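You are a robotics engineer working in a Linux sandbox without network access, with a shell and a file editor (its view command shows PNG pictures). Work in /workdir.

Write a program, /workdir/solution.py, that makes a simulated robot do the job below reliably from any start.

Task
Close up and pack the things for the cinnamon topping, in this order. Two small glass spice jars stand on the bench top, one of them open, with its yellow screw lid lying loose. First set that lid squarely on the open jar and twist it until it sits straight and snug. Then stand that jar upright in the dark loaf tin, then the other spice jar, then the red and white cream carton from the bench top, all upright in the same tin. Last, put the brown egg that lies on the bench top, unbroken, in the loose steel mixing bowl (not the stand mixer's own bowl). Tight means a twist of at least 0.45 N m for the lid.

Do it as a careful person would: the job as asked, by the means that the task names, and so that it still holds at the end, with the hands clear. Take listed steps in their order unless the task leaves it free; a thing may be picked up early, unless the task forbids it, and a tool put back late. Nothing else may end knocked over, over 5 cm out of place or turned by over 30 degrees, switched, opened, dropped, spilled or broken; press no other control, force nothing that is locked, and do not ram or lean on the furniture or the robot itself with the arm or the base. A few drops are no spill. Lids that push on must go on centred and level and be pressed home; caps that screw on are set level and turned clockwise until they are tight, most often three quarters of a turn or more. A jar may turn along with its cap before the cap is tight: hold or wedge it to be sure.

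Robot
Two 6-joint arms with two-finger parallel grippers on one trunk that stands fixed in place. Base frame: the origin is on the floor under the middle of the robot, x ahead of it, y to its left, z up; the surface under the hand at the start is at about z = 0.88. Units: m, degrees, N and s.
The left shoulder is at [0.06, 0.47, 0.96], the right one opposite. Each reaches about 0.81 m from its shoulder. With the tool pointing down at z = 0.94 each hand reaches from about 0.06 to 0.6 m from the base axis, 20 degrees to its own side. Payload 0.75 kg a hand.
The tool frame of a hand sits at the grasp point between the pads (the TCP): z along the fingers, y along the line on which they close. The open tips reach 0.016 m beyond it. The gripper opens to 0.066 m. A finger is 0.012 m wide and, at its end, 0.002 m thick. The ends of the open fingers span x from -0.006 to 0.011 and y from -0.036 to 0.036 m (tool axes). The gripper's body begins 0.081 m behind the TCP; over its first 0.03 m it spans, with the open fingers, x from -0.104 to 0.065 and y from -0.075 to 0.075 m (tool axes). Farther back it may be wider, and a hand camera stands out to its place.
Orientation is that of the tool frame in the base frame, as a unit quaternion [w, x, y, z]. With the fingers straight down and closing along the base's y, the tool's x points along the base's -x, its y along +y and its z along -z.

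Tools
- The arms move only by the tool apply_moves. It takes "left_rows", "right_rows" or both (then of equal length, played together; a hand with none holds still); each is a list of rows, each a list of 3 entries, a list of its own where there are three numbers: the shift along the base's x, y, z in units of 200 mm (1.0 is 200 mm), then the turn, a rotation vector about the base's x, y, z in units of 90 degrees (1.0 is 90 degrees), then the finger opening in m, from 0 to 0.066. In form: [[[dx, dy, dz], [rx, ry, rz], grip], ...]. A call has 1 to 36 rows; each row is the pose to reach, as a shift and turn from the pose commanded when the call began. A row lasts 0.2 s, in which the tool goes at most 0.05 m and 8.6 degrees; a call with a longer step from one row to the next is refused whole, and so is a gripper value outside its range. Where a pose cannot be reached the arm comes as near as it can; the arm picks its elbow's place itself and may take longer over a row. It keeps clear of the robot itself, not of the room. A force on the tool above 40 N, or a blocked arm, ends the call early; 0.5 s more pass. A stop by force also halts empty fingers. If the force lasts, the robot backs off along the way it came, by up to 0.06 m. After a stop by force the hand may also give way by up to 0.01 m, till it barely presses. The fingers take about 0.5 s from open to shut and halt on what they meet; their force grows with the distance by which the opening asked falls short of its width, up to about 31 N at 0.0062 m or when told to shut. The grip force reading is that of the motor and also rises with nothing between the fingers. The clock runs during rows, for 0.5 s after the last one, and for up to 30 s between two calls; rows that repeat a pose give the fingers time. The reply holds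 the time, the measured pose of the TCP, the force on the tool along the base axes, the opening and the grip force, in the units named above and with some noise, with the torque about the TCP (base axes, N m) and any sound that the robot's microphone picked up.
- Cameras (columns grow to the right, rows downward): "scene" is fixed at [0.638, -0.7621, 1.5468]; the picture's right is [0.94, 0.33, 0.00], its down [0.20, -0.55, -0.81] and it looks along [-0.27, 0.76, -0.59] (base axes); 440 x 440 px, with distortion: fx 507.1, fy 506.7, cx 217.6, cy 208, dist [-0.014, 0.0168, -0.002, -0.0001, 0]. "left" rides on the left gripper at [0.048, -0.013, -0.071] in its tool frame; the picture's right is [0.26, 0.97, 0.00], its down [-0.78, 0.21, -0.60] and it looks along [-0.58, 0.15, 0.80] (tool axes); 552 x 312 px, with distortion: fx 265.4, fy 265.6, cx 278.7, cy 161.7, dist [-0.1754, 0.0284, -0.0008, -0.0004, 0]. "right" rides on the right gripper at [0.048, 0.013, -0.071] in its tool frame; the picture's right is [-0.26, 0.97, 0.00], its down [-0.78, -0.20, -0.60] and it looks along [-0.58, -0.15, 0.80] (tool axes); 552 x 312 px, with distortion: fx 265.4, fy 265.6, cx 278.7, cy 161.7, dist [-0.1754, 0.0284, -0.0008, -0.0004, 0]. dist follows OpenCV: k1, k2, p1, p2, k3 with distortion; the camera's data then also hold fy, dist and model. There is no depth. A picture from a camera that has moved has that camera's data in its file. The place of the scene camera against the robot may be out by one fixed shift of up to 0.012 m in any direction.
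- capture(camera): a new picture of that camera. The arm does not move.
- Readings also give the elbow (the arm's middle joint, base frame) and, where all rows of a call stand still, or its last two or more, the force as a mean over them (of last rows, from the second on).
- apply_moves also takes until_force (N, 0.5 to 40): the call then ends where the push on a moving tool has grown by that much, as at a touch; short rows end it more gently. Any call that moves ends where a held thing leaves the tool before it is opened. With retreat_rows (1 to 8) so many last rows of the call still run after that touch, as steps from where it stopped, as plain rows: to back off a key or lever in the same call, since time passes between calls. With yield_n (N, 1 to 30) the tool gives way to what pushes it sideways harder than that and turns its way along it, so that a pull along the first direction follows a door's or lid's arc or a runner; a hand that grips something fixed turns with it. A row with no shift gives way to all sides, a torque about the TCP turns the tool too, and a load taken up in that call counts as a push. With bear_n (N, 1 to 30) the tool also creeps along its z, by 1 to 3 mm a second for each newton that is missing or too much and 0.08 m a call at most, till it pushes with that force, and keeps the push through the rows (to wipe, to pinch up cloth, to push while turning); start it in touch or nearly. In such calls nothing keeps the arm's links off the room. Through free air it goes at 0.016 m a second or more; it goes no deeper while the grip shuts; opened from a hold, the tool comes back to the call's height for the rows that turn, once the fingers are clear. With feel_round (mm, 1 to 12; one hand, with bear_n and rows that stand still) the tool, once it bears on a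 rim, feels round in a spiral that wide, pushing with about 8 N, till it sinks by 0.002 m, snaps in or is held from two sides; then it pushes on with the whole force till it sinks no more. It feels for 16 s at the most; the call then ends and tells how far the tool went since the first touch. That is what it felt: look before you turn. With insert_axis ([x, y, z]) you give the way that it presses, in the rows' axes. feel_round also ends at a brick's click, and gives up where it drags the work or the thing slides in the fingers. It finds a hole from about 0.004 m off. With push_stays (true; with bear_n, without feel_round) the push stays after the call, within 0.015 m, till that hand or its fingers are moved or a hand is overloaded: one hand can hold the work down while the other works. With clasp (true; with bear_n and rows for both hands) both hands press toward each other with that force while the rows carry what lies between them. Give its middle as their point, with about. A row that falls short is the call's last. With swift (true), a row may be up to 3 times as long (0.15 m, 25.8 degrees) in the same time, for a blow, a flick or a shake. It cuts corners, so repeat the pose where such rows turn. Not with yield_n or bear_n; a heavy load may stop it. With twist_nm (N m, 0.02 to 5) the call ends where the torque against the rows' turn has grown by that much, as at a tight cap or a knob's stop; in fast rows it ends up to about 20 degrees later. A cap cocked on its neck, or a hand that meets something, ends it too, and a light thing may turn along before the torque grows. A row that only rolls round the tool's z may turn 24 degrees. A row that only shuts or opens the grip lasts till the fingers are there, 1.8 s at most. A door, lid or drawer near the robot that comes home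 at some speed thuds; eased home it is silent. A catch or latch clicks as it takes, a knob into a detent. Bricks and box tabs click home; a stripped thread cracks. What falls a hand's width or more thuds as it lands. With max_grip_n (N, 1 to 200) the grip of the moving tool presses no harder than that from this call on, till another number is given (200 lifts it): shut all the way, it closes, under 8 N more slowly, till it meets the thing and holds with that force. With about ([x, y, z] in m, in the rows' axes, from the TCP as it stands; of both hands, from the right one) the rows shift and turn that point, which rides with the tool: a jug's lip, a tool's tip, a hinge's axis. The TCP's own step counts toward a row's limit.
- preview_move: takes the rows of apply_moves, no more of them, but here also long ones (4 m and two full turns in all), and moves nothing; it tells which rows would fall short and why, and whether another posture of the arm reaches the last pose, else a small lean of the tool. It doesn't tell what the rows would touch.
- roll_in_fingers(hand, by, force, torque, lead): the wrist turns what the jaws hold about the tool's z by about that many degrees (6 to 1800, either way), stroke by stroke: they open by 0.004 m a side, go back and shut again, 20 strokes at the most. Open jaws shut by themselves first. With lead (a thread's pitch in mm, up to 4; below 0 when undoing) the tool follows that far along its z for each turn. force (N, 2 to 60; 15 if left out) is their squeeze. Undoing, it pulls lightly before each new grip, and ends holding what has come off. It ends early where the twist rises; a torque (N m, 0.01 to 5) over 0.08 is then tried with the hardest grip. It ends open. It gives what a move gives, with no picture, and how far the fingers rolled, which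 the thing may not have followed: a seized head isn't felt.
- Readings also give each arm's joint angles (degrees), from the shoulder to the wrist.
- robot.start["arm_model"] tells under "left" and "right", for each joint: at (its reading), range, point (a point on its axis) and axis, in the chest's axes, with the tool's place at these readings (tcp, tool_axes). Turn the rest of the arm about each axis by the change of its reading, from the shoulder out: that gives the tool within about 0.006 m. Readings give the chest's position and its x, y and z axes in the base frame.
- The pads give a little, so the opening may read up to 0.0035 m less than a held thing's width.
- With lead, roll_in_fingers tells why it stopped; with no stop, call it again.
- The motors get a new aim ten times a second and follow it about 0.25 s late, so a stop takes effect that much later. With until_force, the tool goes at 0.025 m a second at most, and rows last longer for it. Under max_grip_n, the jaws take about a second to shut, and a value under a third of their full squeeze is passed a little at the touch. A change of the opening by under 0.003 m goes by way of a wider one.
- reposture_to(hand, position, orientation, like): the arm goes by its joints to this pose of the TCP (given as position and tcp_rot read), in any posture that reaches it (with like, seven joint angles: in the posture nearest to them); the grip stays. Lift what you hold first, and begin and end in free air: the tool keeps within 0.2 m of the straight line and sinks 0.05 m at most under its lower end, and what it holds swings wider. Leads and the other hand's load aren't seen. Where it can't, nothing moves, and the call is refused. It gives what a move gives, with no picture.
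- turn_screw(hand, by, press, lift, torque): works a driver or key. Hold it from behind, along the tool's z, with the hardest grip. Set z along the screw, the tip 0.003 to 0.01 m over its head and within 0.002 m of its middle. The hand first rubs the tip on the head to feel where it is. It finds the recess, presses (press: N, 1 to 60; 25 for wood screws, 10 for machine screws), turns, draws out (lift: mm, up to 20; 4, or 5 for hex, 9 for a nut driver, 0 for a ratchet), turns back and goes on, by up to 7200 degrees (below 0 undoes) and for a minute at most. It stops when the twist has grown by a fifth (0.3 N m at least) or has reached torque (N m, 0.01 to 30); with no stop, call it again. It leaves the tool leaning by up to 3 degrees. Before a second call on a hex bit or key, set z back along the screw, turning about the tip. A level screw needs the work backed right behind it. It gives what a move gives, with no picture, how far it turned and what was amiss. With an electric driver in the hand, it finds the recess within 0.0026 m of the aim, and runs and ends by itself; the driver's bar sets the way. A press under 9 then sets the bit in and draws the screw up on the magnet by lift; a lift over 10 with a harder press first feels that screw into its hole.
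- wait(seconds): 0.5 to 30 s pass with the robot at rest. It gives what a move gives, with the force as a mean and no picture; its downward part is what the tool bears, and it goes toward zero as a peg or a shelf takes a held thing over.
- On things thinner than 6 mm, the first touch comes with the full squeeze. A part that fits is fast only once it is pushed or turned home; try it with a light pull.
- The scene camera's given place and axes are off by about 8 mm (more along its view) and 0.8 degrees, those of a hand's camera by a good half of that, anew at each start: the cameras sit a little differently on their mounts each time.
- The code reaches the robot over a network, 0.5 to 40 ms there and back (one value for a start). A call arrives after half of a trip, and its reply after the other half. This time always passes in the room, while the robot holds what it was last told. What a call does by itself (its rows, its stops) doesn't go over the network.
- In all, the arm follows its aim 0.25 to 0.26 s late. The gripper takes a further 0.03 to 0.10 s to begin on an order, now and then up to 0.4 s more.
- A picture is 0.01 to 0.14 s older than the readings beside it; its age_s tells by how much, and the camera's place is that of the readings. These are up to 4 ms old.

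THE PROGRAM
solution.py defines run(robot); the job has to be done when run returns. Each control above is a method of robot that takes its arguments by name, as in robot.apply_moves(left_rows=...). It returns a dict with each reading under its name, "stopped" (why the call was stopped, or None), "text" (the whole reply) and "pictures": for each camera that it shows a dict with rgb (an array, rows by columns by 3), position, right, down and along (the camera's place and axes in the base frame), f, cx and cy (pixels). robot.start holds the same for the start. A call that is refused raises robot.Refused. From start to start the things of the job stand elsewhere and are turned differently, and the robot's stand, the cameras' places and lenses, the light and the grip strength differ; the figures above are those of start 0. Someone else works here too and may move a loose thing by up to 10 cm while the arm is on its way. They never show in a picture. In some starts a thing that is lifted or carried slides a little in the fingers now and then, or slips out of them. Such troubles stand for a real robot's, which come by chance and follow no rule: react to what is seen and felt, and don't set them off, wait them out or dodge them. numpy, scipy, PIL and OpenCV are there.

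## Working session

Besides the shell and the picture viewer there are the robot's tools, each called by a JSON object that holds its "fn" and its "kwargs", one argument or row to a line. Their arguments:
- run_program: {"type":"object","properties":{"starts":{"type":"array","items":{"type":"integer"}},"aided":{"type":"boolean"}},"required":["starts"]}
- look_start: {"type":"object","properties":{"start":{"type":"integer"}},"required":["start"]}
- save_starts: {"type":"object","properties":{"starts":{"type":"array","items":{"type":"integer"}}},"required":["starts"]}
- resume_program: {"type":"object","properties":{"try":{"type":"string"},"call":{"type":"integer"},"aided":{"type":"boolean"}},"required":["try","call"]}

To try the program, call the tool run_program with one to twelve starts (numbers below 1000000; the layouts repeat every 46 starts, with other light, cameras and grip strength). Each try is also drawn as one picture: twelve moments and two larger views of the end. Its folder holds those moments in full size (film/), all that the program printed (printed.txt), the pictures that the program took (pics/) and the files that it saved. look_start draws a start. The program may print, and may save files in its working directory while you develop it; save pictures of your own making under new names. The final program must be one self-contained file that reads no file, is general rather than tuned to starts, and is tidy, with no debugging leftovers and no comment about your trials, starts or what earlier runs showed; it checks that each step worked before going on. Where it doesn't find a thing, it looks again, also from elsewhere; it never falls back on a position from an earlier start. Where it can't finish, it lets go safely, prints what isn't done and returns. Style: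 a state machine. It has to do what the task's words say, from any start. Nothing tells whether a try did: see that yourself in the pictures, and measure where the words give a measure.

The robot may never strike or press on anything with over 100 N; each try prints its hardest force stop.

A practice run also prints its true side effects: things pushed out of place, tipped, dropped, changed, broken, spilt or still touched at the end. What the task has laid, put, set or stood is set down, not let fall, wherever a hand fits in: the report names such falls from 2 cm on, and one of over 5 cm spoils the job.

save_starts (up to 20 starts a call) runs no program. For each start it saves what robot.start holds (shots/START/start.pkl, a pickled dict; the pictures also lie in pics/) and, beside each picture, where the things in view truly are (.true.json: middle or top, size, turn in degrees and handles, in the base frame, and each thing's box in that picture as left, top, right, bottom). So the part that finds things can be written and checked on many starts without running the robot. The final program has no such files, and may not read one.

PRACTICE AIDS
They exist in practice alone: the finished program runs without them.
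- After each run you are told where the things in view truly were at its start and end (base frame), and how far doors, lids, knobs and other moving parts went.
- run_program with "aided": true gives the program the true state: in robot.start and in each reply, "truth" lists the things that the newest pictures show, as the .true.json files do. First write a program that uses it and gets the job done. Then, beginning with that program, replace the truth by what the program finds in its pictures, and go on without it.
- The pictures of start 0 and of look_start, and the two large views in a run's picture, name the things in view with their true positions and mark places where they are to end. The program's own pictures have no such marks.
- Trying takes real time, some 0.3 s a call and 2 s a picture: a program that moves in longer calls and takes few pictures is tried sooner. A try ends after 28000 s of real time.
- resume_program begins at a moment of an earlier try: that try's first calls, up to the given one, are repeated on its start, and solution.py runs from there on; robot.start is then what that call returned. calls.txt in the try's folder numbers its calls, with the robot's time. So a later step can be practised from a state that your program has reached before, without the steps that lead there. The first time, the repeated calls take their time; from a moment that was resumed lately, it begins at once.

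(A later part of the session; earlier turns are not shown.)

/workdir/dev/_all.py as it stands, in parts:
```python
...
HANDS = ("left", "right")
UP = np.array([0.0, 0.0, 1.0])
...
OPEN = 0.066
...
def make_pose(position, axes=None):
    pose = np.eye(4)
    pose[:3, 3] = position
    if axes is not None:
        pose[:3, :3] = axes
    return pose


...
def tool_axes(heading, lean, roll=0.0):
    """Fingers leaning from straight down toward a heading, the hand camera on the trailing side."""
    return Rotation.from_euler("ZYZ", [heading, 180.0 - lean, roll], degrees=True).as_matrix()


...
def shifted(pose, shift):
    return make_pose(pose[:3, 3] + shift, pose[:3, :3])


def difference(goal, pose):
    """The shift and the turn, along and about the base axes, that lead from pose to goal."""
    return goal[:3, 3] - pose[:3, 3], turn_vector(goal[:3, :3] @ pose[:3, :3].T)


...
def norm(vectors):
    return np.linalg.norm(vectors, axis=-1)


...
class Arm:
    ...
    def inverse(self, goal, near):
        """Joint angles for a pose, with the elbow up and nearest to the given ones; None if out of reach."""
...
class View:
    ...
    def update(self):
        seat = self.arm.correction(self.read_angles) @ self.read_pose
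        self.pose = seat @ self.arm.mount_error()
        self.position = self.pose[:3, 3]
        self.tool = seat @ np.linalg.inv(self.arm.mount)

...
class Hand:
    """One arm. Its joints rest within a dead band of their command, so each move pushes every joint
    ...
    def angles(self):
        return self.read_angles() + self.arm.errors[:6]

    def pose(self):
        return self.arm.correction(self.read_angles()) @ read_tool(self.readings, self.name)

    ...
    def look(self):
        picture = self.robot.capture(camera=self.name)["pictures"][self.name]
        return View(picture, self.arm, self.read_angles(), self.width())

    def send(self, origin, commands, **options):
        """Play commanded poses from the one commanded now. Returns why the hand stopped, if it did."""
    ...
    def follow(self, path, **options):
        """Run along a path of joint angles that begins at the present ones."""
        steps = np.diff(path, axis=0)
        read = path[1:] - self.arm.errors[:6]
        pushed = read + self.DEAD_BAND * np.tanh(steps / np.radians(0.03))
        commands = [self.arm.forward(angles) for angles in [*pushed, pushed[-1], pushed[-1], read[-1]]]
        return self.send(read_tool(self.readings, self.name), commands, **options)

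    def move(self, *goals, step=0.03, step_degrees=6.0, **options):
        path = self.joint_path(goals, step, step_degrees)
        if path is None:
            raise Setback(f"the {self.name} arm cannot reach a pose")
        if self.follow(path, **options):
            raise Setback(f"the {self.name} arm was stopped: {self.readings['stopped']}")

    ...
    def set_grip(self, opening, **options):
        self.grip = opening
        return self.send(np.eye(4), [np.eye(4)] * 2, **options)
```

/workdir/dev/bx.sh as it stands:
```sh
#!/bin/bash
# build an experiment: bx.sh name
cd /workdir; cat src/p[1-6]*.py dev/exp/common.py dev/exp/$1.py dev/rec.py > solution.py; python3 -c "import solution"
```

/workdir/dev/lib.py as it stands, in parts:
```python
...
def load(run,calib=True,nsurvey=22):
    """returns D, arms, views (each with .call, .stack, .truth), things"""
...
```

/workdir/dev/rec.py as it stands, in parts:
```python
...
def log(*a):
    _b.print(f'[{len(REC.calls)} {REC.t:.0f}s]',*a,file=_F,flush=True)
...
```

View /workdir/start0/pics/000_scene.png

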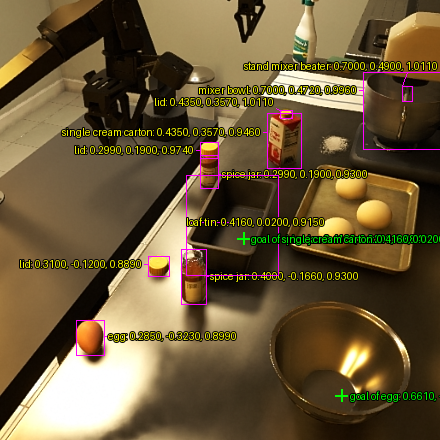

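View /workdir/dev/m1.png

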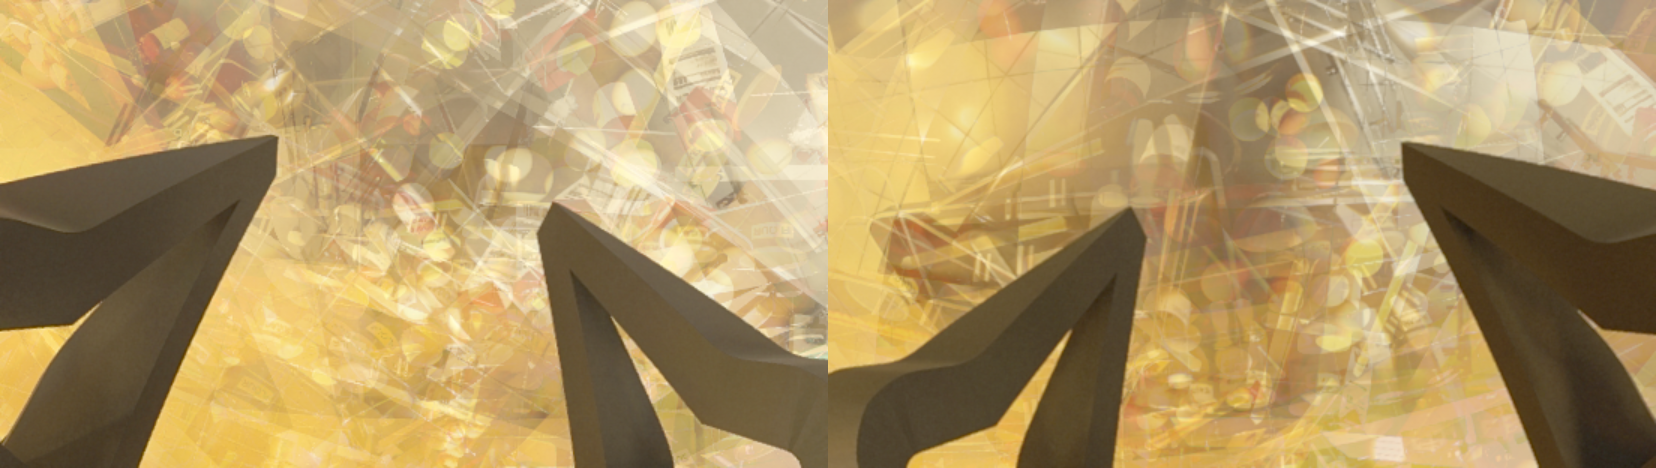

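```bash
cd /workdir; cat dev/montage.py dev/t4.py dev/t2.py; cat dev/exp/survey.py; cat runs/007_start0/out.txt
```

```text
import sys, cv2, numpy as np, pickle
def mont(ims, cols):
    h=max(i.shape[0] for i in ims); w=max(i.shape[1] for i in ims)
    rows=(len(ims)+cols-1)//cols
    out=np.zeros((rows*h,cols*w,3),np.uint8)
    for k,i in enumerate(ims):
        r,c=divmod(k,cols); out[r*h:r*h+i.shape[0],c*w:c*w+i.shape[1]]=i
    return out
if __name__=='__main__':
    cam=sys.argv[1]; ss=[int(a) for a in sys.argv[3:]]
    ims=[]
    for s in ss:
        d=pickle.load(open(f'shots/{s}/start.pkl','rb'))
        im=np.ascontiguousarray(d['pictures'][cam]['rgb'][:,:,::-1]); cv2.putText(im,str(s),(5,20),0,0.7,(0,255,0),2); ims.append(im)
    cv2.imwrite(sys.argv[2],mont(ims,3))
from lib import *
D,arms,V=load('007_start17'); ims=[]
for h in HANDS:
    st=np.stack([v.rgb for v in V if v.arm.name==h]); m=np.percentile(st,85,axis=0); im=(255*(m/255)**.5).astype(np.uint8)[:,:,::-1]
    ims.append(cv2.resize(im,None,fx=1.5,fy=1.5))
cv2.imwrite('m1.png',mont(ims,2))
from lib import *
for run in SURV:
    D,arms,V=load(run); T=true_things(D)
    o=[]
    for h in HANDS:
      for nm,r,hh in(('lid',.0195,.009),('jarlid',.0195,.009),('cap',.0135,.0055)):
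        c=T[nm][0]; A=np.zeros((3,3));b=np.zeros(3);n=0
        for v in V:
            if v.arm.name!=h: continue
            P=c+np.vstack([ring(r,-hh),ring(r,hh)]); m=v.outline(P); md=v.outline(P,4)
            if m.sum()<100 or md[0].any() or md[-1].any() or md[:,0].any() or md[:,-1].any() or (md&v.finger_mask(5)).any(): continue
            f=v.rgb.astype(float); y=((f[...,1]-f[...,2]>60)&(f[...,1]>.55*f[...,0])&(f[...,0]>130))&md
            if not .8<y.sum()/m.sum()<1.1: continue
            hull=cv2.convexHull(v.project(P).astype(np.float32)); M=cv2.moments(hull); ce=np.array([M['m10'],M['m01']])/M['m00']
            px=np.argwhere(y).mean(0)[::-1]-ce+v.project(c); d=v.local_rays(px)[0]@v.pose[:3,:3].T; M=np.eye(3)-np.outer(d,d); A+=M;b+=M@v.position;n+=1
        if n>=3: o.append(f"{h[0]} {nm}({n}){((np.linalg.solve(A,b)-c)*1000).round(1)}")
    print(run,*o); 
    if 'bowl' in T: print('    ',T['bowl'][2])
D,arms,V=load('007_start17'); ims=[]
for i,v in enumerate(V):
    im=bgr(v); m=v.finger_mask(0).astype(np.uint8); im[cv2.dilate(m,np.ones((2,2)))>m]=(255,0,0); ims.append(label(im,i))
cv2.imwrite('m1.png',cv2.resize(mont(ims,4),None,fx=.75,fy=.75,interpolation=cv2.INTER_AREA))
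def run(robot):
    hands, views = survey(robot)
    robot.capture(camera='scene')
[2 8s] left [ 0.7 -1.2 -0.6] [0.4737 0.1154 0.4047]
[4 12s] left [0.3 0.7 0.9] [-0.1464 -0.2578  0.0376]
[6 15s] left [-0.8 -0.9  1.3] [-0.9033  0.3129 -0.046 ]
[8 18s] left [ 1.1  1.1 -1.1] [-0.4563  0.2953 -0.352 ]
[10 22s] left [-2.2 -1.4  1.6] [ 0.0507 -0.5036 -0.5637]
[12 24s] left [1.3 4.2 2.1] [-0.0667 -0.2639  0.4574]
[14 27s] left [-3.1  0.9  0.5] [-0.5047 -0.1352  0.3732]
[16 29s] left [ 4.5 -2.2 -0.5] [0.4259 0.1133 0.2491]
[18 31s] left [-2.  -1.1 -3.7] [ 0.1101  0.0159 -0.1387]
[20 34s] left [ 1.3 -0.4  3.7] [-1.2745  0.331   0.0024]
[22 37s] left [-0.4  3.  -0.3] [ 0.3223 -0.1958 -0.318 ]
[25 47s] right [ 1.2 -0.9  1.5] [ 1.527  -0.3688 -0.0905]
[27 51s] right [-1.2  1.9  4.3] [-0.1021 -0.1527 -0.025 ]
[29 53s] right [-5.8 -2.7  8.6] [ 0.0156 -1.7269  0.6552]
[31 56s] right [  3.9  -0.2 -10.7] [-0.6417 -0.0716 -1.9464]
[33 58s] right [ 3.6 -0.6  3. ] [ 0.4592 -0.0184  0.1553]
[35 61s] right [-4.   1.4 -0.4] [0.5894 0.8631 0.4631]
[37 64s] right [ 3.  -4.7  7.3] [ 1.3838 -0.5334 -0.6163]
[39 66s] right [-1.7  4.5 -5.5] [-0.5118 -1.3916  2.014 ]
[41 71s] right [ 0.8 -0.6 -1. ] [ 0.1925 -1.1919 -1.229 ]
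[43 74s] right [-1.3  1.1 -0.9] [-0.9482 -0.7471  0.5299]
[45 78s] right [-2.  -3.6  1.7] [ 2.0046 -0.0281 -0.1967]
[46 78s] calib 1407
```

```bash
cd /workdir/dev; python3 t2.py 2>&1 | grep -v "^    "; tail -3 ../runs/007_start0/calls.txt | cut -c1-200; python3 -c "
from lib import *
D,arms,V=load('007_start0'); 
for t in D['start']['truth']: print(t)
print(D['start']['arm_model']['left']['range'])
"
```

```text
007_start0 l jarlid(5)[-4.8 -1.9  0.2] l cap(3)[-4.4 -3.2  3.1] r lid(3)[-5.2 -0.9  0.5]
007_start1 l cap(5)[-1.9  0.2  2.9] r lid(3)[-2.7  3.   2. ]
007_start10 l lid(4)[ 7.2 -4.8  3. ] l jarlid(3)[ 4.3 -4.9  6.4] r lid(3)[ 6.8 -2.7  6.6]
007_start12 l lid(3)[-0.9  4.3  4.7] l jarlid(6)[-3.9  3.5  2.4] l cap(3)[-2.4  6.5 -0.9] r lid(3)[-0.1  5.   2.8]
007_start17 l lid(4)[-3.  -0.2  1.7] l jarlid(9)[-0.6 -1.4  1.1] r lid(3)[-1.8  0.8  0.3]
007_start2 l lid(3)[-1.4  3.5  1.5]
007_start27 l lid(4)[-3.   1.3 -0.4] l jarlid(8)[-3.   1.8 -0. ] l cap(3)[-3.9  1.8 -0.3] r lid(4)[-4.3  2.   3.5]
007_start6 l jarlid(3)[-1.9  3.9 -1.9] l cap(4)[-3.9  2.9  0.4]
45 77.8 s apply_moves
46 77.8 s capture
47 81.0 s capture
{'name': 'spice jar', 'centre': [0.4, -0.166, 0.93], 'size': [0.043, 0.043, 0.1], 'yaw': 113.0, 'tilt': 0, 'foot_top_z': [0.88, 0.98]}
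{'name': 'tin', 'top': [0.416, 0.02, 0.884], 'size': [0.206, 0.086], 'yaw': 93.0}
{'name': 'spice jar', 'centre': [0.299, 0.19, 0.93], 'size': [0.043, 0.043, 0.1], 'yaw': 9.0, 'tilt': 0, 'foot_top_z': [0.88, 0.98]}
{'name': 'single cream carton', 'centre': [0.435, 0.357, 0.946], 'size': [0.057, 0.057, 0.133], 'yaw': -38.0, 'tilt': 0, 'foot_top_z': [0.88, 1.013]}
{'name': 'egg', 'centre': [0.285, -0.323, 0.899], 'size': [0.043, 0.043, 0.057], 'yaw': 34.0, 'tilt': 98, 'foot_top_z': [0.868, 0.931]}
{'name': 'bowl', 'top': [0.661, -0.28, 0.884], 'size': [0.064, 0.064], 'yaw': -158.0}
{'name': 'lid', 'centre': [0.435, 0.357, 1.011], 'size': [0.027, 0.027, 0.011], 'yaw': -38.0, 'tilt': 0, 'foot_top_z': [1.005, 1.016]}
{'name': 'lid', 'centre': [0.31, -0.12, 0.889], 'size': [0.039, 0.039, 0.018], 'yaw': -90.0, 'tilt': 0, 'foot_top_z': [0.88, 0.898]}
{'name': 'loaf tin', 'centre': [0.416, 0.02, 0.915], 'size': [0.25, 0.13, 0.07], 'yaw': 93.0, 'tilt': 0, 'foot_top_z': [0.88, 0.95]}
{'name': 'lid', 'centre': [0.299, 0.19, 0.974], 'size': [0.039, 0.039, 0.018], 'yaw': 9.0, 'tilt': 0, 'foot_top_z': [0.965, 0.983]}
{'name': 'stand mixer beater', 'centre': [0.7, 0.49, 1.011], 'moves': 'turns', 'axis': [0.0, 0.0, 1.0], 'pivot': [0.7, 0.49, 1.068], 'now': 0.0, 'shut_open': [0.0, 180.0]}
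{'name': 'mixer bowl', 'centre': [0.7, 0.472, 0.996], 'size': [0.237, 0.2, 0.15], 'yaw': -90.0, 'tilt': 0, 'foot_top_z': [0.92, 1.071], 'handles': [[0.7, 0.36, 1.02]]}
{'name': 'microwave power dial', 'centre': [0.646, 0.741, 1.074], 'handles': [[0.646, 0.741, 1.074]], 'moves': 'turns', 'axis': [1.0, 0.0, 0.0], 'pivot': [0.659, 0.741, 1.074], 'now': 180.0, 'shut_open': [0.0, 180.0]}
[[-175.0, 175.0], [-104.0, 70.0], [0.0, 0.0], [2.0, 178.0], [-175.0, 175.0], [-105.0, 126.0], [-175.0, 175.0]]
```

```bash
cd /workdir/dev; cat >> exp/common.py <<'EOF'
def resume(robot, run):
    import pickle
    D=pickle.load(open(f'/workdir/runs/{run}/log.pkl','rb')); rd=dict(D['start']); rd.update({k:v for k,v in robot.start.items() if k!='pictures'})
    if 'time' not in robot.start or 'left_position' not in robot.start: rd.update(robot.wait(seconds=0.5))
    robot.start={**robot.start,'arm_model':D['start']['arm_model']}; s=robot.start; robot.start=D['start']
    hands={n:Hand(robot,n,rd) for n in HANDS}; robot.start=s
    for n,e in pickle.load(open(f'/workdir/dev/cache/{run}.pkl','rb')).items(): hands[n].arm.errors=e
    return hands
def swing(h,T,near=None):
    q0=h.angles(); q=h.arm.inverse(T, np.radians([30, 0, 80, 0, 80, 0]) if near is None else near)
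    k = int(np.ceil(np.abs((q - q0) * [1.5, 1.5, 1.5, 1, 1, 1]).max() / np.radians(7)))
    if h.follow(np.linspace(q0, q, k + 1)): log('stopped', h.readings['stopped'])
def st(h,T=None,tag=''):
    r=h.readings; n=h.name; P=h.pose()
    d=difference(T,P) if T is not None else None
    log(tag,n,P[:3,3],'' if d is None else f'err {(-d[0]*1000).round(1)} {np.degrees(-d[1]).round(1)}','F',r[n+'_wrist_force'],'T',r[n+'_wrist_torque'],'w',r[n+'_width'],r[n+'_grasp_force'],r.get('stopped'))
def tr(*names):
    for t in REC.truth or []:
        if t['name'] in names and 'centre' in t: log('   truth',t['name'],t['centre'],t['yaw'],t['tilt'])
def go(h,T,tag='',n=4,tol=.001):
    h.move(T); st(h,T,tag)
    for i in range(n):
        d=difference(T,h.pose())
        if norm(d[0])<tol and norm(d[1])<10*tol: break
        h.move(T); st(h,T,'   settle')
EOF
cat > exp/lid1.py <<'EOF'
def run(robot):
    H=resume(robot,'007_start0'); L,R=H['left'],H['right']; off=np.array([-.0048,-.0015,.0005])
    jar=np.array([.4,-.166,0])+off; lid=np.array([.31,-.12,0])+off; spot=np.array([.295,0,0])+off
    A=tool_axes(40,0)
    swing(R,make_pose(jar+1.1*UP,A)); go(R,make_pose(jar+1.02*UP,A),'above jar'); R.look()
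    go(R,make_pose(jar+.955*UP,A),'at jar'); R.look(); R.set_grip(0); st(R); R.look(); tr('spice jar')
    R.move(make_pose(jar+1.045*UP,A)); st(R); R.move(make_pose(spot+1.045*UP,A)); go(R,make_pose(spot+.965*UP,A),'over spot')
    R.move(make_pose(spot+.951*UP,A)); st(R); R.look(); tr('spice jar'); R.set_grip(OPEN); st(R); R.move(make_pose(spot+1.03*UP,A)); R.look(); tr('spice jar')
    A=tool_axes(50,0)
    R.move(make_pose(lid+1.03*UP,A)); go(R,make_pose(lid+.93*UP,A),'above lid'); R.look(); go(R,make_pose(lid+.902*UP,A),'at lid'); R.set_grip(0); st(R); R.look(); tr('lid')
    R.move(make_pose(lid+1.03*UP,A)); st(R); R.look(); tr('lid')
    B=tool_axes(-30,90); hold=make_pose(spot+.92*UP,B); back=shifted(hold,-.06*B[:,2])
    near=np.radians([-60,0,100,90,60,-90])
    for sg in (1,-1): log(np.degrees(L.arm.inverse(back,near*[1,1,1,sg,1,sg])) if L.arm.inverse(back,near*[1,1,1,sg,1,sg]) is not None else None)
    log(np.degrees(L.angles()))
    P1=make_pose([.25,.2,1.15],tool_axes(-10,50)); L.move(P1); st(L,P1); log(np.degrees(L.angles()))
    P2=shifted(back,.15*UP); L.move(P2); st(L,P2); log(np.degrees(L.angles()))
    go(L,back,'back'); L.look(); go(L,hold,'hold'); L.look(); log(np.degrees(L.angles())); L.set_grip(0); st(L,hold); L.look(); tr('spice jar')
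    go(R,make_pose(spot+1.02*UP,A),'over jar'); R.look(); L.look(); robot.capture(camera='scene'); tr('spice jar','lid')
EOF
./bx.sh lid1
```

```text
(no output)
```

{"fn": "resume_program", "kwargs": {
  "try": "007_start0",
  "call": 45,
  "aided": true
}}

```text
start 0: the program ran to its end; ended at 141 s after 54 calls; force stops 0; side effects: cinnamon is still touched; cinnamon/cap is still touched; picture: runs/008_start0/film.png
truly, at the start (base frame, m): spice jar middle [0.4, -0.166, 0.93], turned 113.0 degrees; tin top [0.416, 0.02, 0.884], turned 93.0 degrees; spice jar middle [0.299, 0.19, 0.93], turned 9.0 degrees; single cream carton middle [0.435, 0.357, 0.946], turned -38.0 degrees; egg middle [0.285, -0.323, 0.899], turned 34.0 degrees; bowl top [0.661, -0.28, 0.884], turned -158.0 degrees; lid middle [0.435, 0.357, 1.011], turned -38.0 degrees; lid middle [0.31, -0.12, 0.889], turned -90.0 degrees; loaf tin middle [0.416, 0.02, 0.915], turned 93.0 degrees; lid middle [0.299, 0.19, 0.974], turned 9.0 degrees; stand mixer beater middle [0.7, 0.49, 1.011], turned to 0.0 degrees (shut 0.0, open 180.0); mixer bowl middle [0.7, 0.472, 0.996], turned -90.0 degrees; microwave power dial middle [0.646, 0.741, 1.074], turned to 180.0 degrees (shut 0.0, open 180.0)
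truly, at the end (base frame, m): spice jar middle [0.294, 0.001, 0.93], turned 113.0 degrees; tin top [0.416, 0.02, 0.884], turned 93.0 degrees; spice jar middle [0.299, 0.19, 0.93], turned 9.0 degrees; single cream carton middle [0.435, 0.357, 0.946], turned -38.0 degrees; egg middle [0.285, -0.323, 0.899], turned 34.0 degrees; bowl top [0.661, -0.28, 0.884], turned -158.0 degrees; lid middle [0.295, 0.0, 1.009], turned -89.0 degrees; loaf tin middle [0.416, 0.02, 0.915], turned 93.0 degrees; lid middle [0.299, 0.19, 0.974], turned 9.0 degrees; raw bun middle [0.616, 0.08, 0.902]; lid middle [0.435, 0.357, 1.011], turned -38.0 degrees; small baking tray middle [0.645, 0.17, 0.893], turned -92.0 degrees; raw bun middle [0.62, 0.265, 0.905]; raw bun middle [0.681, 0.17, 0.905]
truly, parts that move: stand mixer beater turns from 0 (shut) to 180 (open) degrees: 0 at the start, 0 to 0 on the way, 0 at the end; microwave power dial turns from 0 (shut) to 180 (open) degrees: 180 at the start, 180 to 180 on the way, 180 at the end; top steel cabinet drawer slides from 0 (shut) to 475 (open) mm: 0 at the start, 0 to 0 on the way, 0 at the end; second steel cabinet drawer slides from 0 (shut) to 475 (open) mm: 0 at the start, 0 to 0 on the way, 0 at the end
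```

```bash
cd /workdir; cat runs/008_start0/out.txt; tail -5 runs/008_start0/calls.txt; ls runs/008_start0 runs/008_start0/pics
```

```text
[2 82s] above jar right [ 0.392  -0.1643  1.0132] err [-3.2  3.2 -7.3] [-0.7  0.6 -0.1] F [0.9, 1.5, -1.3] T [-0.16, 0.11, -0.02] w 0.066 0.1 None
[3 83s]    settle right [ 0.397  -0.1676  1.0189] err [ 1.8 -0.1 -1.6] [-0.3  0.2  0. ] F [0.8, 2.0, -3.9] T [0.06, -0.22, 0.0] w 0.066 0.1 None
[4 84s]    settle right [ 0.396  -0.1673  1.0207] err [0.8 0.2 0.2] [0.3 0.  0.1] F [15.4, 15.0, 6.4] T [-0.32, 0.24, -0.03] w 0.066 0.1 None
[6 86s] at jar right [ 0.3929 -0.1683  0.9649] err [-2.3 -0.8  9.4] [ 0.5 -0.7  0.2] F [0.5, -0.9, 1.8] T [-0.06, 0.05, 0.01] w 0.066 0.0 None
[7 87s]    settle right [ 0.3959 -0.1671  0.9548] err [ 0.7  0.4 -0.7] [ 0.2 -0.4 -0.2] F [2.3, 2.1, 1.0] T [0.27, -0.13, 0.01] w 0.066 0.0 None
[8 89s]    settle right [ 0.3946 -0.169   0.9552] err [-0.6 -1.5 -0.3] [ 0.1  0.4 -0.2] F [1.4, 1.7, 2.3] T [-0.16, 0.09, -0.01] w 0.066 0.0 None
[9 90s]    settle right [ 0.3945 -0.1672  0.9554] err [-0.7  0.3 -0.1] [-0.1 -0.1  0.1] F [3.3, 2.3, 2.0] T [-0.12, 0.09, -0.01] w 0.066 0.0 None
[11 91s]  right [ 0.3944 -0.1671  0.9554]  F [1.7, 0.8, 2.1] T [-0.09, 0.09, 0.02] w 0.0412 31.2 None
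[12 91s]    truth spice jar [0.399, -0.165, 0.93] 113.0 0
[12 91s]    truth spice jar [0.299, 0.19, 0.93] 9.0 0
[13 93s]  right [ 0.397  -0.1661  1.0415]  F [-11.4, -10.3, -11.7] T [0.18, -0.36, 0.01] w 0.0412 31.3 None
[15 97s] over spot right [ 0.2885 -0.0036  0.9557] err [-1.7 -2.1 -9.8] [-0.9  0.2 -0. ] F [4.1, 8.6, -0.4] T [-0.23, 0.04, -0.01] w 0.0412 30.9 None
[16 99s]    settle right [ 0.2915 -0.001   0.967 ] err [1.3 0.5 1.5] [ 0.  -0.1 -0.1] F [-3.9, -5.8, -6.6] T [0.29, -0.16, 0.01] w 0.0412 31.0 None
[17 100s]    settle right [ 0.2906 -0.001   0.9638] err [ 0.4  0.5 -1.7] [ 0.1  0.1 -0. ] F [7.6, 16.5, 2.0] T [-0.41, 0.05, -0.06] w 0.0412 31.1 None
[18 101s]    settle right [ 0.2908 -0.0023  0.9643] err [ 0.6 -0.8 -1.2] [-0.1  0.1 -0.1] F [-1.5, -3.1, -6.7] T [0.4, -0.09, 0.01] w 0.0412 31.3 None
[19 102s]    settle right [ 0.2897 -0.0007  0.9656] err [-0.5  0.8  0.1] [ 0.  -0.1 -0.1] F [-3.3, -6.3, -7.7] T [0.33, -0.14, -0.02] w 0.0412 30.9 None
[20 104s]  right [ 0.2899 -0.0015  0.9555]  F [4.1, 10.7, 1.4] T [-0.14, 0.02, 0.03] w 0.0412 31.9 None
[21 104s]    truth spice jar [0.294, 0.0, 0.93] 113.0 0
[21 104s]    truth spice jar [0.299, 0.19, 0.93] 9.0 0
[22 105s]  right [ 0.2899 -0.0014  0.9556]  F [5.4, 10.6, 0.9] T [-0.12, 0.07, -0.01] w 0.066 0.0 None
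[24 107s]    truth spice jar [0.294, 0.0, 0.93] 113.0 0
[24 107s]    truth spice jar [0.299, 0.19, 0.93] 9.0 0
[26 111s] above lid right [ 0.3048 -0.1228  0.9376] err [-0.4 -1.3  7.1] [ 0.6 -0.6  0.2] F [-4.3, -4.7, -1.8] T [0.21, -0.01, -0.02] w 0.066 0.1 None
[27 112s]    settle right [ 0.3044 -0.1226  0.932 ] err [-0.8 -1.1  1.5] [ 0.1  0.  -0. ] F [-8.7, -11.5, -3.9] T [0.31, -0.23, 0.0] w 0.066 0.0 None
[28 114s]    settle right [ 0.3047 -0.1218  0.9304] err [-0.5 -0.3 -0.1] [-0.1  0.2 -0. ] F [-6.4, -8.0, -2.6] T [0.19, -0.18, -0.02] w 0.066 0.0 None
[30 115s] at lid right [ 0.3062 -0.1214  0.9037] err [1.  0.1 1.2] [-0.1 -0.2  0.1] F [-3.1, -5.2, 0.3] T [-0.01, 0.1, 0.02] w 0.066 0.0 None
[31 116s]    settle right [ 0.3045 -0.1216  0.9017] err [-0.7 -0.1 -0.8] [0.2 0.2 0. ] F [-5.6, -8.5, -2.1] T [0.26, -0.29, -0.01] w 0.066 0.1 None
[32 117s]    settle right [ 0.3054 -0.1204  0.9038] err [0.2 1.1 1.3] [ 0.2 -0.1  0.1] F [-1.0, -1.8, 0.7] T [-0.08, 0.17, 0.02] w 0.066 0.1 None
[33 119s]    settle right [ 0.3051 -0.1223  0.9021] err [-0.1 -0.8 -0.4] [-0.2 -0.1 -0.4] F [0.8, -1.2, 2.6] T [-0.13, 0.14, -0.02] w 0.066 0.2 None
[34 120s]  right [ 0.3039 -0.1208  0.9019]  F [-3.1, -3.0, -0.4] T [0.05, 0.04, -0.04] w 0.0378 31.4 None
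[35 120s]    truth lid [0.309, -0.119, 0.889] -90.0 0
[35 120s]    truth lid [0.299, 0.19, 0.974] 9.0 0
[35 120s]    truth lid [0.435, 0.357, 1.011] -38.0 0
[36 122s]  right [ 0.3093 -0.1188  1.02  ]  F [11.5, 16.9, 5.7] T [-0.33, 0.2, -0.05] w 0.0378 31.0 None
[37 122s]    truth lid [0.314, -0.117, 1.007] -89.0 1
[37 122s]    truth lid [0.299, 0.19, 0.974] 9.0 0
[37 122s]    truth lid [0.435, 0.357, 1.011] -38.0 0
[37 122s] [ 89.126   30.7531 122.0259  62.0259 -76.3748 -23.8675]
[37 122s] [  89.126    30.7531  122.0259 -117.9741   76.3748  156.1325]
[37 122s] [-33.475  -42.3328 103.151   11.614  107.9209 -24.0981]
[38 125s]  left [0.2506 0.1996 1.1478] err [ 0.6 -0.4 -2.2] [ 1.2  0.2 -0.2] F [-1.5, -1.9, 1.6] T [0.22, 0.13, 0.29] w 0.066 0.0 None
[38 125s] [ 80.725  -20.7328 107.751  -47.486   77.9209  73.9019]
[39 128s]  left [0.2378 0.0303 1.0697] err [-0.4  1.8 -0.8] [-0.3  0.3 -0.4] F [0.1, 1.2, 4.5] T [0.18, 0.36, -0.2] w 0.066 0.1 None
[39 128s] [  89.125     7.5672  119.251  -109.886    65.3209  131.4019]
[40 130s] back left [0.2369 0.0303 0.9187] err [-1.3  1.8 -1.8] [ 0.2 -0.3 -0.3] F [-0.9, 2.7, 2.3] T [0.13, 0.18, 0.04] w 0.066 0.1 None
[41 132s]    settle left [0.2382 0.0279 0.9201] err [-0.1 -0.6 -0.4] [ 0.1 -0.3  0. ] F [-0.2, 2.3, -0.4] T [-0.21, -0.3, 0.07] w 0.066 0.1 None
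[43 133s] hold left [ 0.2893 -0.0006  0.9174] err [-0.9  0.9 -3.1] [0.1 0.4 0.4] F [-2.3, 5.4, 1.4] T [-0.22, -0.24, 0.17] w 0.066 0.1 None
[44 134s]    settle left [ 0.2916 -0.0011  0.9174] err [ 1.4  0.4 -3.1] [0.4 0.3 0.1] F [0.3, 5.5, 0.2] T [0.23, 0.27, -0.2] w 0.066 0.1 None
[45 136s]    settle left [ 0.2902 -0.002   0.9202] err [-0.  -0.5 -0.3] [ 0.  -0.3 -0.2] F [1.9, -4.1, -1.9] T [0.25, 0.24, -0.23] w 0.066 0.1 None
[46 136s] [  81.225    34.2672  113.951  -124.686    70.9209  154.1019]
[47 137s]  left [ 0.2898 -0.0024  0.9199] err [-0.4 -0.9 -0.6] [ 0.1 -0.3 -0.4] F [-0.1, -8.0, 0.4] T [-0.23, -0.2, 0.29] w 0.0391 31.4 None
[48 137s]    truth spice jar [0.294, 0.001, 0.93] 114.0 0
[48 137s]    truth spice jar [0.299, 0.19, 0.93] 9.0 0
[49 139s] over jar right [ 0.2892 -0.0006  1.0243] err [-1.   0.9  3.8] [ 0.5 -0.5 -0.2] F [7.5, 15.9, 8.9] T [-0.34, 0.19, 0.0] w 0.0378 30.8 None
[50 140s]    settle right [ 0.29   -0.0031  1.0223] err [-0.2 -1.6  1.8] [0.2 0.1 0.2] F [-2.5, -5.2, -0.8] T [-0.06, -0.02, -0.03] w 0.0378 31.5 None
[51 141s]    settle right [ 0.2901 -0.0015  1.0214] err [-0.1  0.   0.9] [ 0.  -0.1  0.3] F [-13.0, -26.7, -12.4] T [0.37, -0.05, 0.0] w 0.0378 31.0 None
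[54 141s]    truth spice jar [0.294, 0.001, 0.93] 113.0 0
[54 141s]    truth spice jar [0.299, 0.19, 0.93] 9.0 0
[54 141s]    truth lid [0.295, 0.0, 1.009] -89.0 0
[54 141s]    truth lid [0.299, 0.19, 0.974] 9.0 0
[54 141s]    truth lid [0.435, 0.357, 1.011] -38.0 0
95 140.1 s apply_moves
96 141.4 s apply_moves
97 141.4 s capture
98 141.4 s capture
99 141.4 s capture
runs/008_start0:
calls.txt
film
film.png
log.pkl
out.txt
pics
printed.txt
solution.py

runs/008_start0/pics:
063_right.json
063_right.png
069_right.json
069_right.png
072_right.json
072_right.png
083_right.json
083_right.png
086_right.json
086_right.png
092_right.json
092_right.png
099_right.json
099_right.png
102_right.json
102_right.png
108_left.json
108_left.png
112_left.json
112_left.png
114_left.json
114_left.png
119_right.json
119_right.png
120_left.json
120_left.png
121_scene.json
121_scene.png
```

View /workdir/runs/008_start0/film.png

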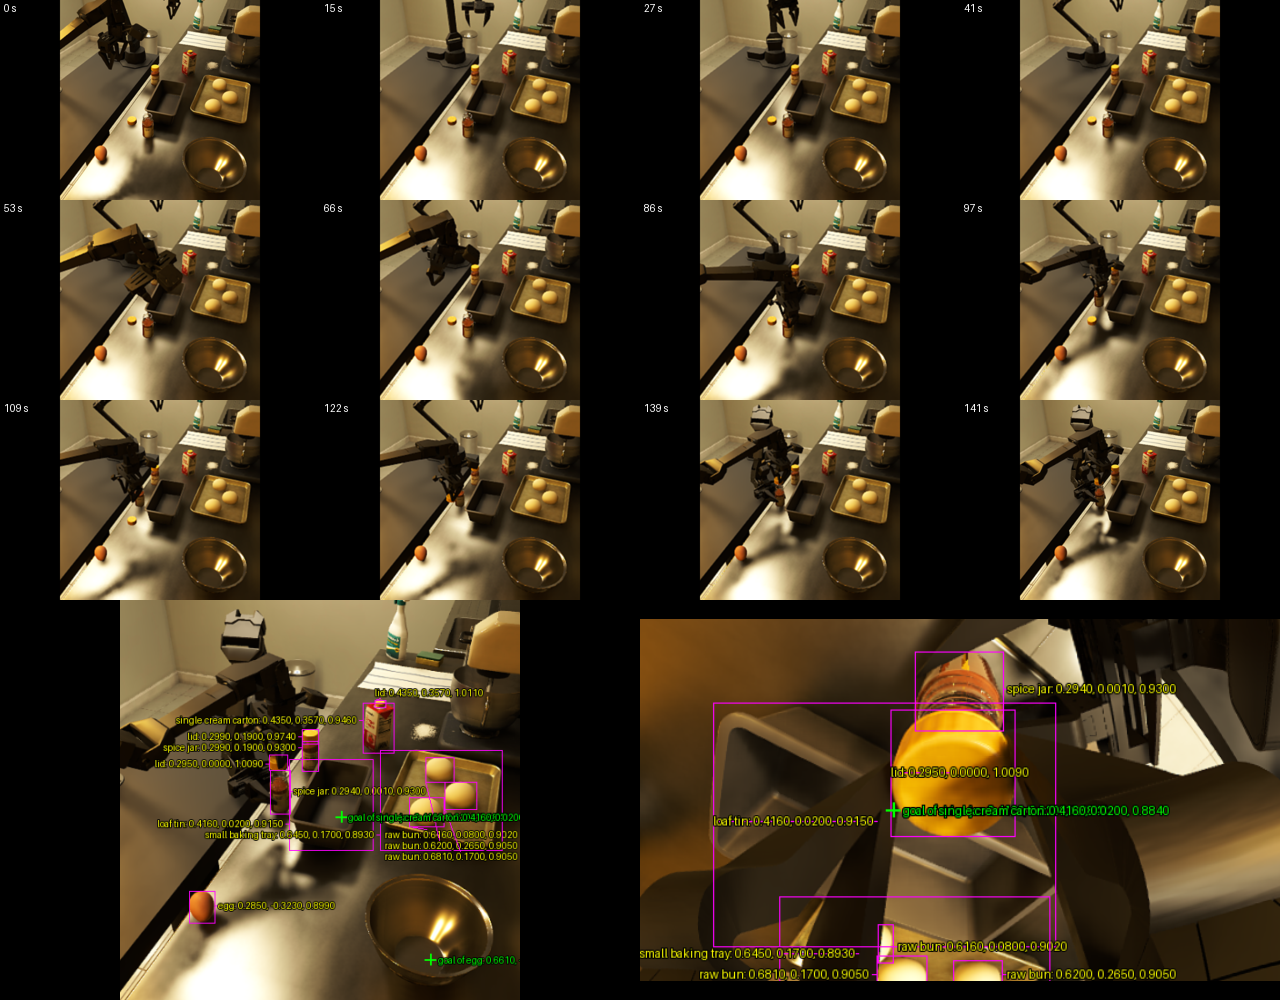

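```bash
cd /workdir/dev; cp cache/007_start0.pkl cache/008_start0.pkl; cat > exp/lid2.py <<'EOF'
def short(t): return ' | '.join(l for l in t.split('\n') if not l.startswith(('left_','right_','chest','time')))
def run(robot):
    H=resume(robot,'007_start0'); L,R=H['left'],H['right']; off=np.array([-.0048,-.0015,.0005]); L.grip=R.grip=0
    spot=np.array([.294,0.001,0])+off; A=tool_axes(50,0)
    go(R,make_pose(spot+1.008*UP,A),'over jar'); R.look(); L.look(); tr('lid')
    R.send(np.eye(4),[np.eye(4)]*3,bear_n=10,feel_round=4); st(R); log(short(R.readings['text'])); R.look(); L.look(); tr('lid','spice jar')
    r=robot.roll_in_fingers(hand='right',by=720,force=15,torque=0.6,lead=3); R.readings.update(r); st(R); st(L); log(short(r['text'])); R.look(); L.look(); tr('lid','spice jar')
    log(np.degrees(R.angles()))
EOF
./bx.sh lid2
```

```text
(no output)
```

{"fn": "resume_program", "kwargs": {
  "try": "008_start0",
  "call": 96,
  "aided": true
}}

```text
start 0: the program ran to its end; ended at 172 s after 13 calls; force stops 0; side effects: cinnamon tipped; cinnamon/cap is still touched; cinnamon was dropped, not set down; spice jar was let fall 10 cm into its place; picture: runs/009_start0/film.png
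truly, at the start (base frame, m): spice jar middle [0.4, -0.166, 0.93], turned 113.0 degrees; tin top [0.416, 0.02, 0.884], turned 93.0 degrees; spice jar middle [0.299, 0.19, 0.93], turned 9.0 degrees; single cream carton middle [0.435, 0.357, 0.946], turned -38.0 degrees; egg middle [0.285, -0.323, 0.899], turned 34.0 degrees; bowl top [0.661, -0.28, 0.884], turned -158.0 degrees; lid middle [0.435, 0.357, 1.011], turned -38.0 degrees; lid middle [0.31, -0.12, 0.889], turned -90.0 degrees; loaf tin middle [0.416, 0.02, 0.915], turned 93.0 degrees; lid middle [0.299, 0.19, 0.974], turned 9.0 degrees; stand mixer beater middle [0.7, 0.49, 1.011], turned to 0.0 degrees (shut 0.0, open 180.0); mixer bowl middle [0.7, 0.472, 0.996], turned -90.0 degrees; microwave power dial middle [0.646, 0.741, 1.074], turned to 180.0 degrees (shut 0.0, open 180.0)
truly, at the end (base frame, m): spice jar middle [0.361, -0.104, 0.901], turned -131.0 degrees; tin top [0.416, 0.02, 0.884], turned 93.0 degrees; spice jar middle [0.299, 0.19, 0.93], turned 9.0 degrees; single cream carton middle [0.435, 0.357, 0.946], turned -38.0 degrees; egg middle [0.285, -0.323, 0.899], turned 34.0 degrees; bowl top [0.661, -0.28, 0.884], turned -158.0 degrees; loaf tin middle [0.416, 0.02, 0.915], turned 93.0 degrees; lid middle [0.299, 0.19, 0.974], turned 9.0 degrees; lid middle [0.125, -0.163, 0.842], turned -151.0 degrees; raw bun middle [0.616, 0.08, 0.902]; lid middle [0.435, 0.357, 1.011], turned -38.0 degrees; small baking tray middle [0.645, 0.17, 0.893], turned -92.0 degrees; raw bun middle [0.62, 0.265, 0.905]; raw bun middle [0.681, 0.17, 0.905]
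truly, parts that move: stand mixer beater turns from 0 (shut) to 180 (open) degrees: 0 at the start, 0 to 0 on the way, 0 at the end; microwave power dial turns from 0 (shut) to 180 (open) degrees: 180 at the start, 180 to 180 on the way, 180 at the end
```

```bash
cd /workdir; cat runs/009_start0/out.txt | grep -v "0.299, 0.19\|0.435, 0.357"
```

```text
[1 144s] over jar right [ 0.2896 -0.0008  1.0058] err [ 0.4 -0.3 -2.7] [-0.4 -0.5  0. ] F [-4.0, -5.7, -1.3] T [-0.21, 0.05, -0.01] w 0.0 23.8 None
[2 145s]    settle right [0.2909 0.0007 1.0138] err [1.7 1.2 5.3] [ 0.6 -0.3  0. ] F [4.3, 8.8, 8.4] T [-0.35, 0.19, 0.0] w 0.0 24.6 None
[3 146s]    settle right [ 0.2891 -0.001   1.007 ] err [-0.1 -0.5 -1.5] [-0.2  0.2  0.1] F [5.1, 10.1, 8.5] T [-0.36, 0.25, 0.09] w 0.0 23.8 None
[4 148s]    settle right [0.2889 0.0004 1.0094] err [-0.3  0.9  0.9] [ 0.1 -0.  -0.1] F [2.2, 4.1, 4.6] T [0.09, -0.03, 0.03] w 0.0 24.6 None
[5 149s]    settle right [ 0.289  -0.0014  1.005 ] err [-0.2 -0.9 -3.5] [-0.5  0.2 -0.2] F [1.5, 1.8, 3.0] T [-0.25, 0.16, 0.0] w 0.0 24.2 None
[7 149s]    truth lid [0.125, -0.163, 0.842] -151.0 180
[8 170s]  right [0.2906 0.0027 0.9378]  F [-4.8, -9.9, 6.4] T [-0.12, 0.12, 0.0] w 0.0 24.3 None
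[8 170s] right joints allow a turn about the tool's z of: [150.0, -190.0] | the right tool went since the first touch: [-0.0001, 0.001, -0.0049]
[10 170s]    truth spice jar [0.361, -0.104, 0.901] -131.0 90
[10 170s]    truth lid [0.125, -0.163, 0.842] -151.0 180
[11 172s]  right [0.2907 0.0029 0.9377]  F [-5.0, -9.7, 6.5] T [-0.13, 0.13, 0.02] w 0.0 24.3 the jaws are shut, and hold nothing
[11 172s]  left [0.2904 0.0003 0.9123]  F [0.1, 2.1, -5.3] T [0.1, 0.06, -0.12] w 0.0 23.4 the jaws are shut, and hold nothing
[11 172s] fingers rolled: 0.0 | strokes: 0 | stopped: the jaws are shut, and hold nothing
[13 172s]    truth spice jar [0.361, -0.104, 0.901] -131.0 90
[13 172s]    truth lid [0.125, -0.163, 0.842] -151.0 180
[13 172s] [63.9337 36.0387 59.7967  0.1342 83.392  13.8972]
```

View /workdir/runs/009_start0/film.png

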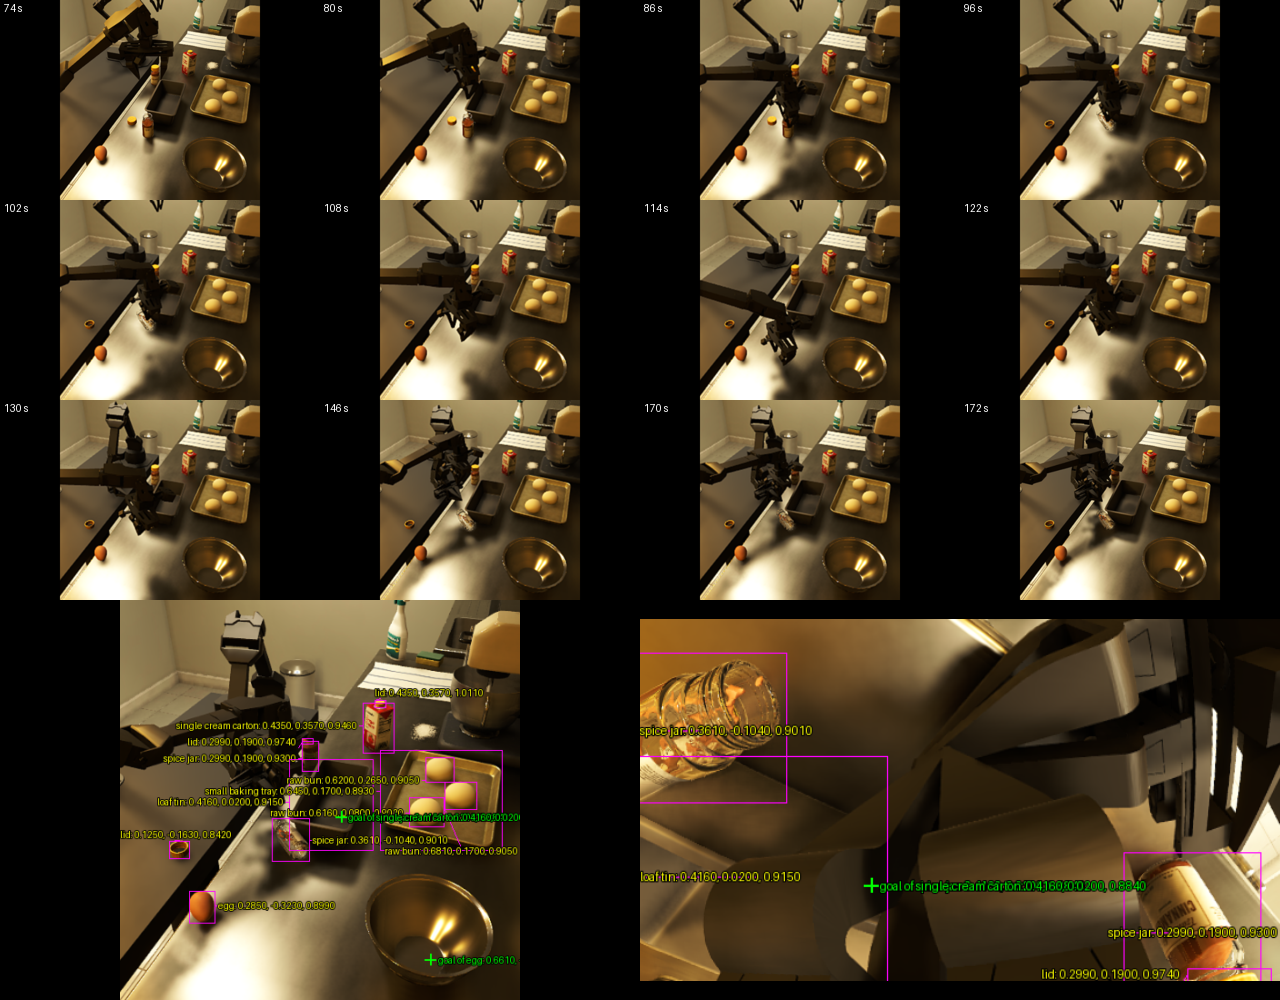

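```bash
cd /workdir; diff <(head -99 runs/008_start0/calls.txt) <(head -99 runs/009_start0/calls.txt) | head -30; tail -16 runs/009_start0/calls.txt; python3 - <<'EOF'
import pickle
D=pickle.load(open('/workdir/runs/009_start0/log.pkl','rb'))
s=D['start']; print({k:v for k,v in s.items() if k not in('pictures','truth','arm_model','text')})
print([ (t['name'],t.get('centre')) for t in s.get('truth',[])])
print(D['calls'][0][1])
EOF
```

```text
58,99c58,99
< 58 93.0 s apply_moves
< 59 95.5 s apply_moves
< 60 97.3 s apply_moves
< 61 98.6 s apply_moves
< 62 99.9 s apply_moves
< 63 101.2 s apply_moves
< 64 102.5 s apply_moves
< 65 103.8 s apply_moves
< 66 103.8 s capture
< 67 105.0 s apply_moves
< 68 106.8 s apply_moves
< 69 106.8 s capture
< 70 108.9 s apply_moves
< 71 110.8 s apply_moves
< 72 112.2 s apply_moves
< 73 113.5 s apply_moves
< 74 113.5 s capture
< 75 114.8 s apply_moves
< 76 116.1 s apply_moves
< 77 117.4 s apply_moves
< 78 118.7 s apply_moves
< 79 120.0 s apply_moves
< 80 120.0 s capture
< 81 122.1 s apply_moves
< 82 122.1 s capture
< 83 125.4 s apply_moves
< 84 128.2 s apply_moves
< 85 130.3 s apply_moves
< 86 131.6 s apply_moves
94 138.5 s apply_moves
95 139.8 s apply_moves
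96 141.1 s apply_moves
97 143.7 s apply_moves
98 145.0 s apply_moves
99 146.3 s apply_moves
100 147.6 s apply_moves
101 148.9 s apply_moves
102 148.9 s capture
103 148.9 s capture
104 169.7 s apply_moves
105 169.7 s capture
106 169.7 s capture
107 171.7 s roll_in_fingers
108 171.7 s capture
109 171.7 s capture
{'stopped': None, 'time': 141.1, 'left_position': [0.2801, -0.0109, 0.9161], 'left_tcp_rot': [0.687, 0.236, 0.667, -0.166], 'left_wrist_force': [0.4, -1.8, -4.0], 'left_wrist_torque': [-0.01, -0.17, -0.01], 'left_width': 0.0, 'left_grasp_force': 24.3, 'left_joint angles': [81.9, 34.7, 0.0, 114.0, -126.8, 69.8, 149.4], 'left_elbow': [0.091, 0.253, 1.173], 'right_position': [0.3983, -0.1591, 1.0156], 'right_tcp_rot': [0.003, -0.4, 0.917, 0.009], 'right_wrist_force': [-14.0, -13.0, -7.6], 'right_wrist_torque': [0.34, -0.23, -0.04], 'right_width': 0.0, 'right_grasp_force': 24.1, 'right_joint angles': [42.2, 19.8, 0.0, 71.5, 0.9, 88.2, -5.0], 'right_elbow': [0.1771, -0.364, 1.2219], "right joints allow a turn about the tool's z of": [180.0, -170.0], 'chest position': [0.0, 0.0002, 0.96], 'chest axes': [[1.0, 0.0, 0.0], [0.0, 1.0, 0.0], [0.0, 0.0, 1.0]]}
[('spice jar', [0.361, -0.104, 0.901]), ('tin', None), ('spice jar', [0.299, 0.19, 0.93]), ('single cream carton', [0.435, 0.357, 0.946]), ('egg', [0.285, -0.323, 0.899]), ('bowl', None), ('loaf tin', [0.416, 0.02, 0.915]), ('lid', [0.299, 0.19, 0.974]), ('lid', [0.125, -0.163, 0.842]), ('steel mixing bowl', [0.661, -0.28, 0.927]), ('raw bun', [0.616, 0.08, 0.902]), ('small baking tray', [0.645, 0.17, 0.893]), ('lid', [0.435, 0.357, 1.011]), ('raw bun', [0.62, 0.265, 0.905]), ('raw bun', [0.681, 0.17, 0.905])]
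{'right_rows': [[[np.float64(-0.07490127398716684), np.float64(0.13105806190888386), np.float64(-0.017167811748011186)], [np.float64(0.0006120954033405375), np.float64(0.0005613968376174722), np.float64(0.001620389380354195)], 0], [[np.float64(-0.15490556953800333), np.float64(0.24903180870210775), np.float64(-0.022274650573618215)], [np.float64(0.001514318483205186), np.float64(0.00042353243686099303), np.float64(0.0016895824632858405)], 0], [[np.float64(-0.23383974504404048), np.float64(0.36790072104937077), np.float64(-0.02744989207088433)], [np.float64(0.0030511302660017167), np.float64(-0.00041635795517122153), np.float64(0.001777398762023129)], 0], [[np.float64(-0.3127661034594581), np.float64(0.48653575089368944), np.float64(-0.03271050829719235)], [np.float64(0.004511220754920004), np.float64(-0.00127496534443977), np.float64(0.0019036177998170527)], 0], [[np.float64(-0.39165858382521096), np.float64(0.6049278358475383), np.float64(-0.038057337814189074)], [np.float64(0.005897932806855808), np.float64(-0.0021645869650425142), np.float64(0.002075634600029845)], 0], [[np.float64(-0.47049420315911833), np.float64(0.7230618610605403), np.float64(-0.04349445054626866)], [np.float64(0.007215346897761495), np.float64(-0.0030978482534207673), np.float64(0.0023057600266430684)], 0], [[np.float64(-0.5492527537845245), np.float64(0.840903441271104), np.float64(-0.04903411724751949)], [np.float64(0.0084671033876718), np.float64(-0.0040902708260527176), np.float64(0.0026174688443174414)], 0], [[np.float64(-0.5492527537845245), np.float64(0.840903441271104), np.float64(-0.04903411724751949)], [np.float64(0.0084671033876718), np.float64(-0.0040902708260527176), np.float64(0.0026174688443174414)], 0], [[np.float64(-0.5492527537845245), np.float64(0.840903441271104), np.float64(-0.04903411724751949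)], [np.float64(0.0084671033876718), np.float64(-0.0040902708260527176), np.float64(0.0026174688443174414)], 0], [[np.float64(-0.546027239523364), np.float64(0.8316421048310627), np.float64(-0.03315835800869693)], [np.float64(0.010960759141463727), np.float64(-0.0053140426816378865), np.float64(0.0009397449790298585)], 0]]}
```

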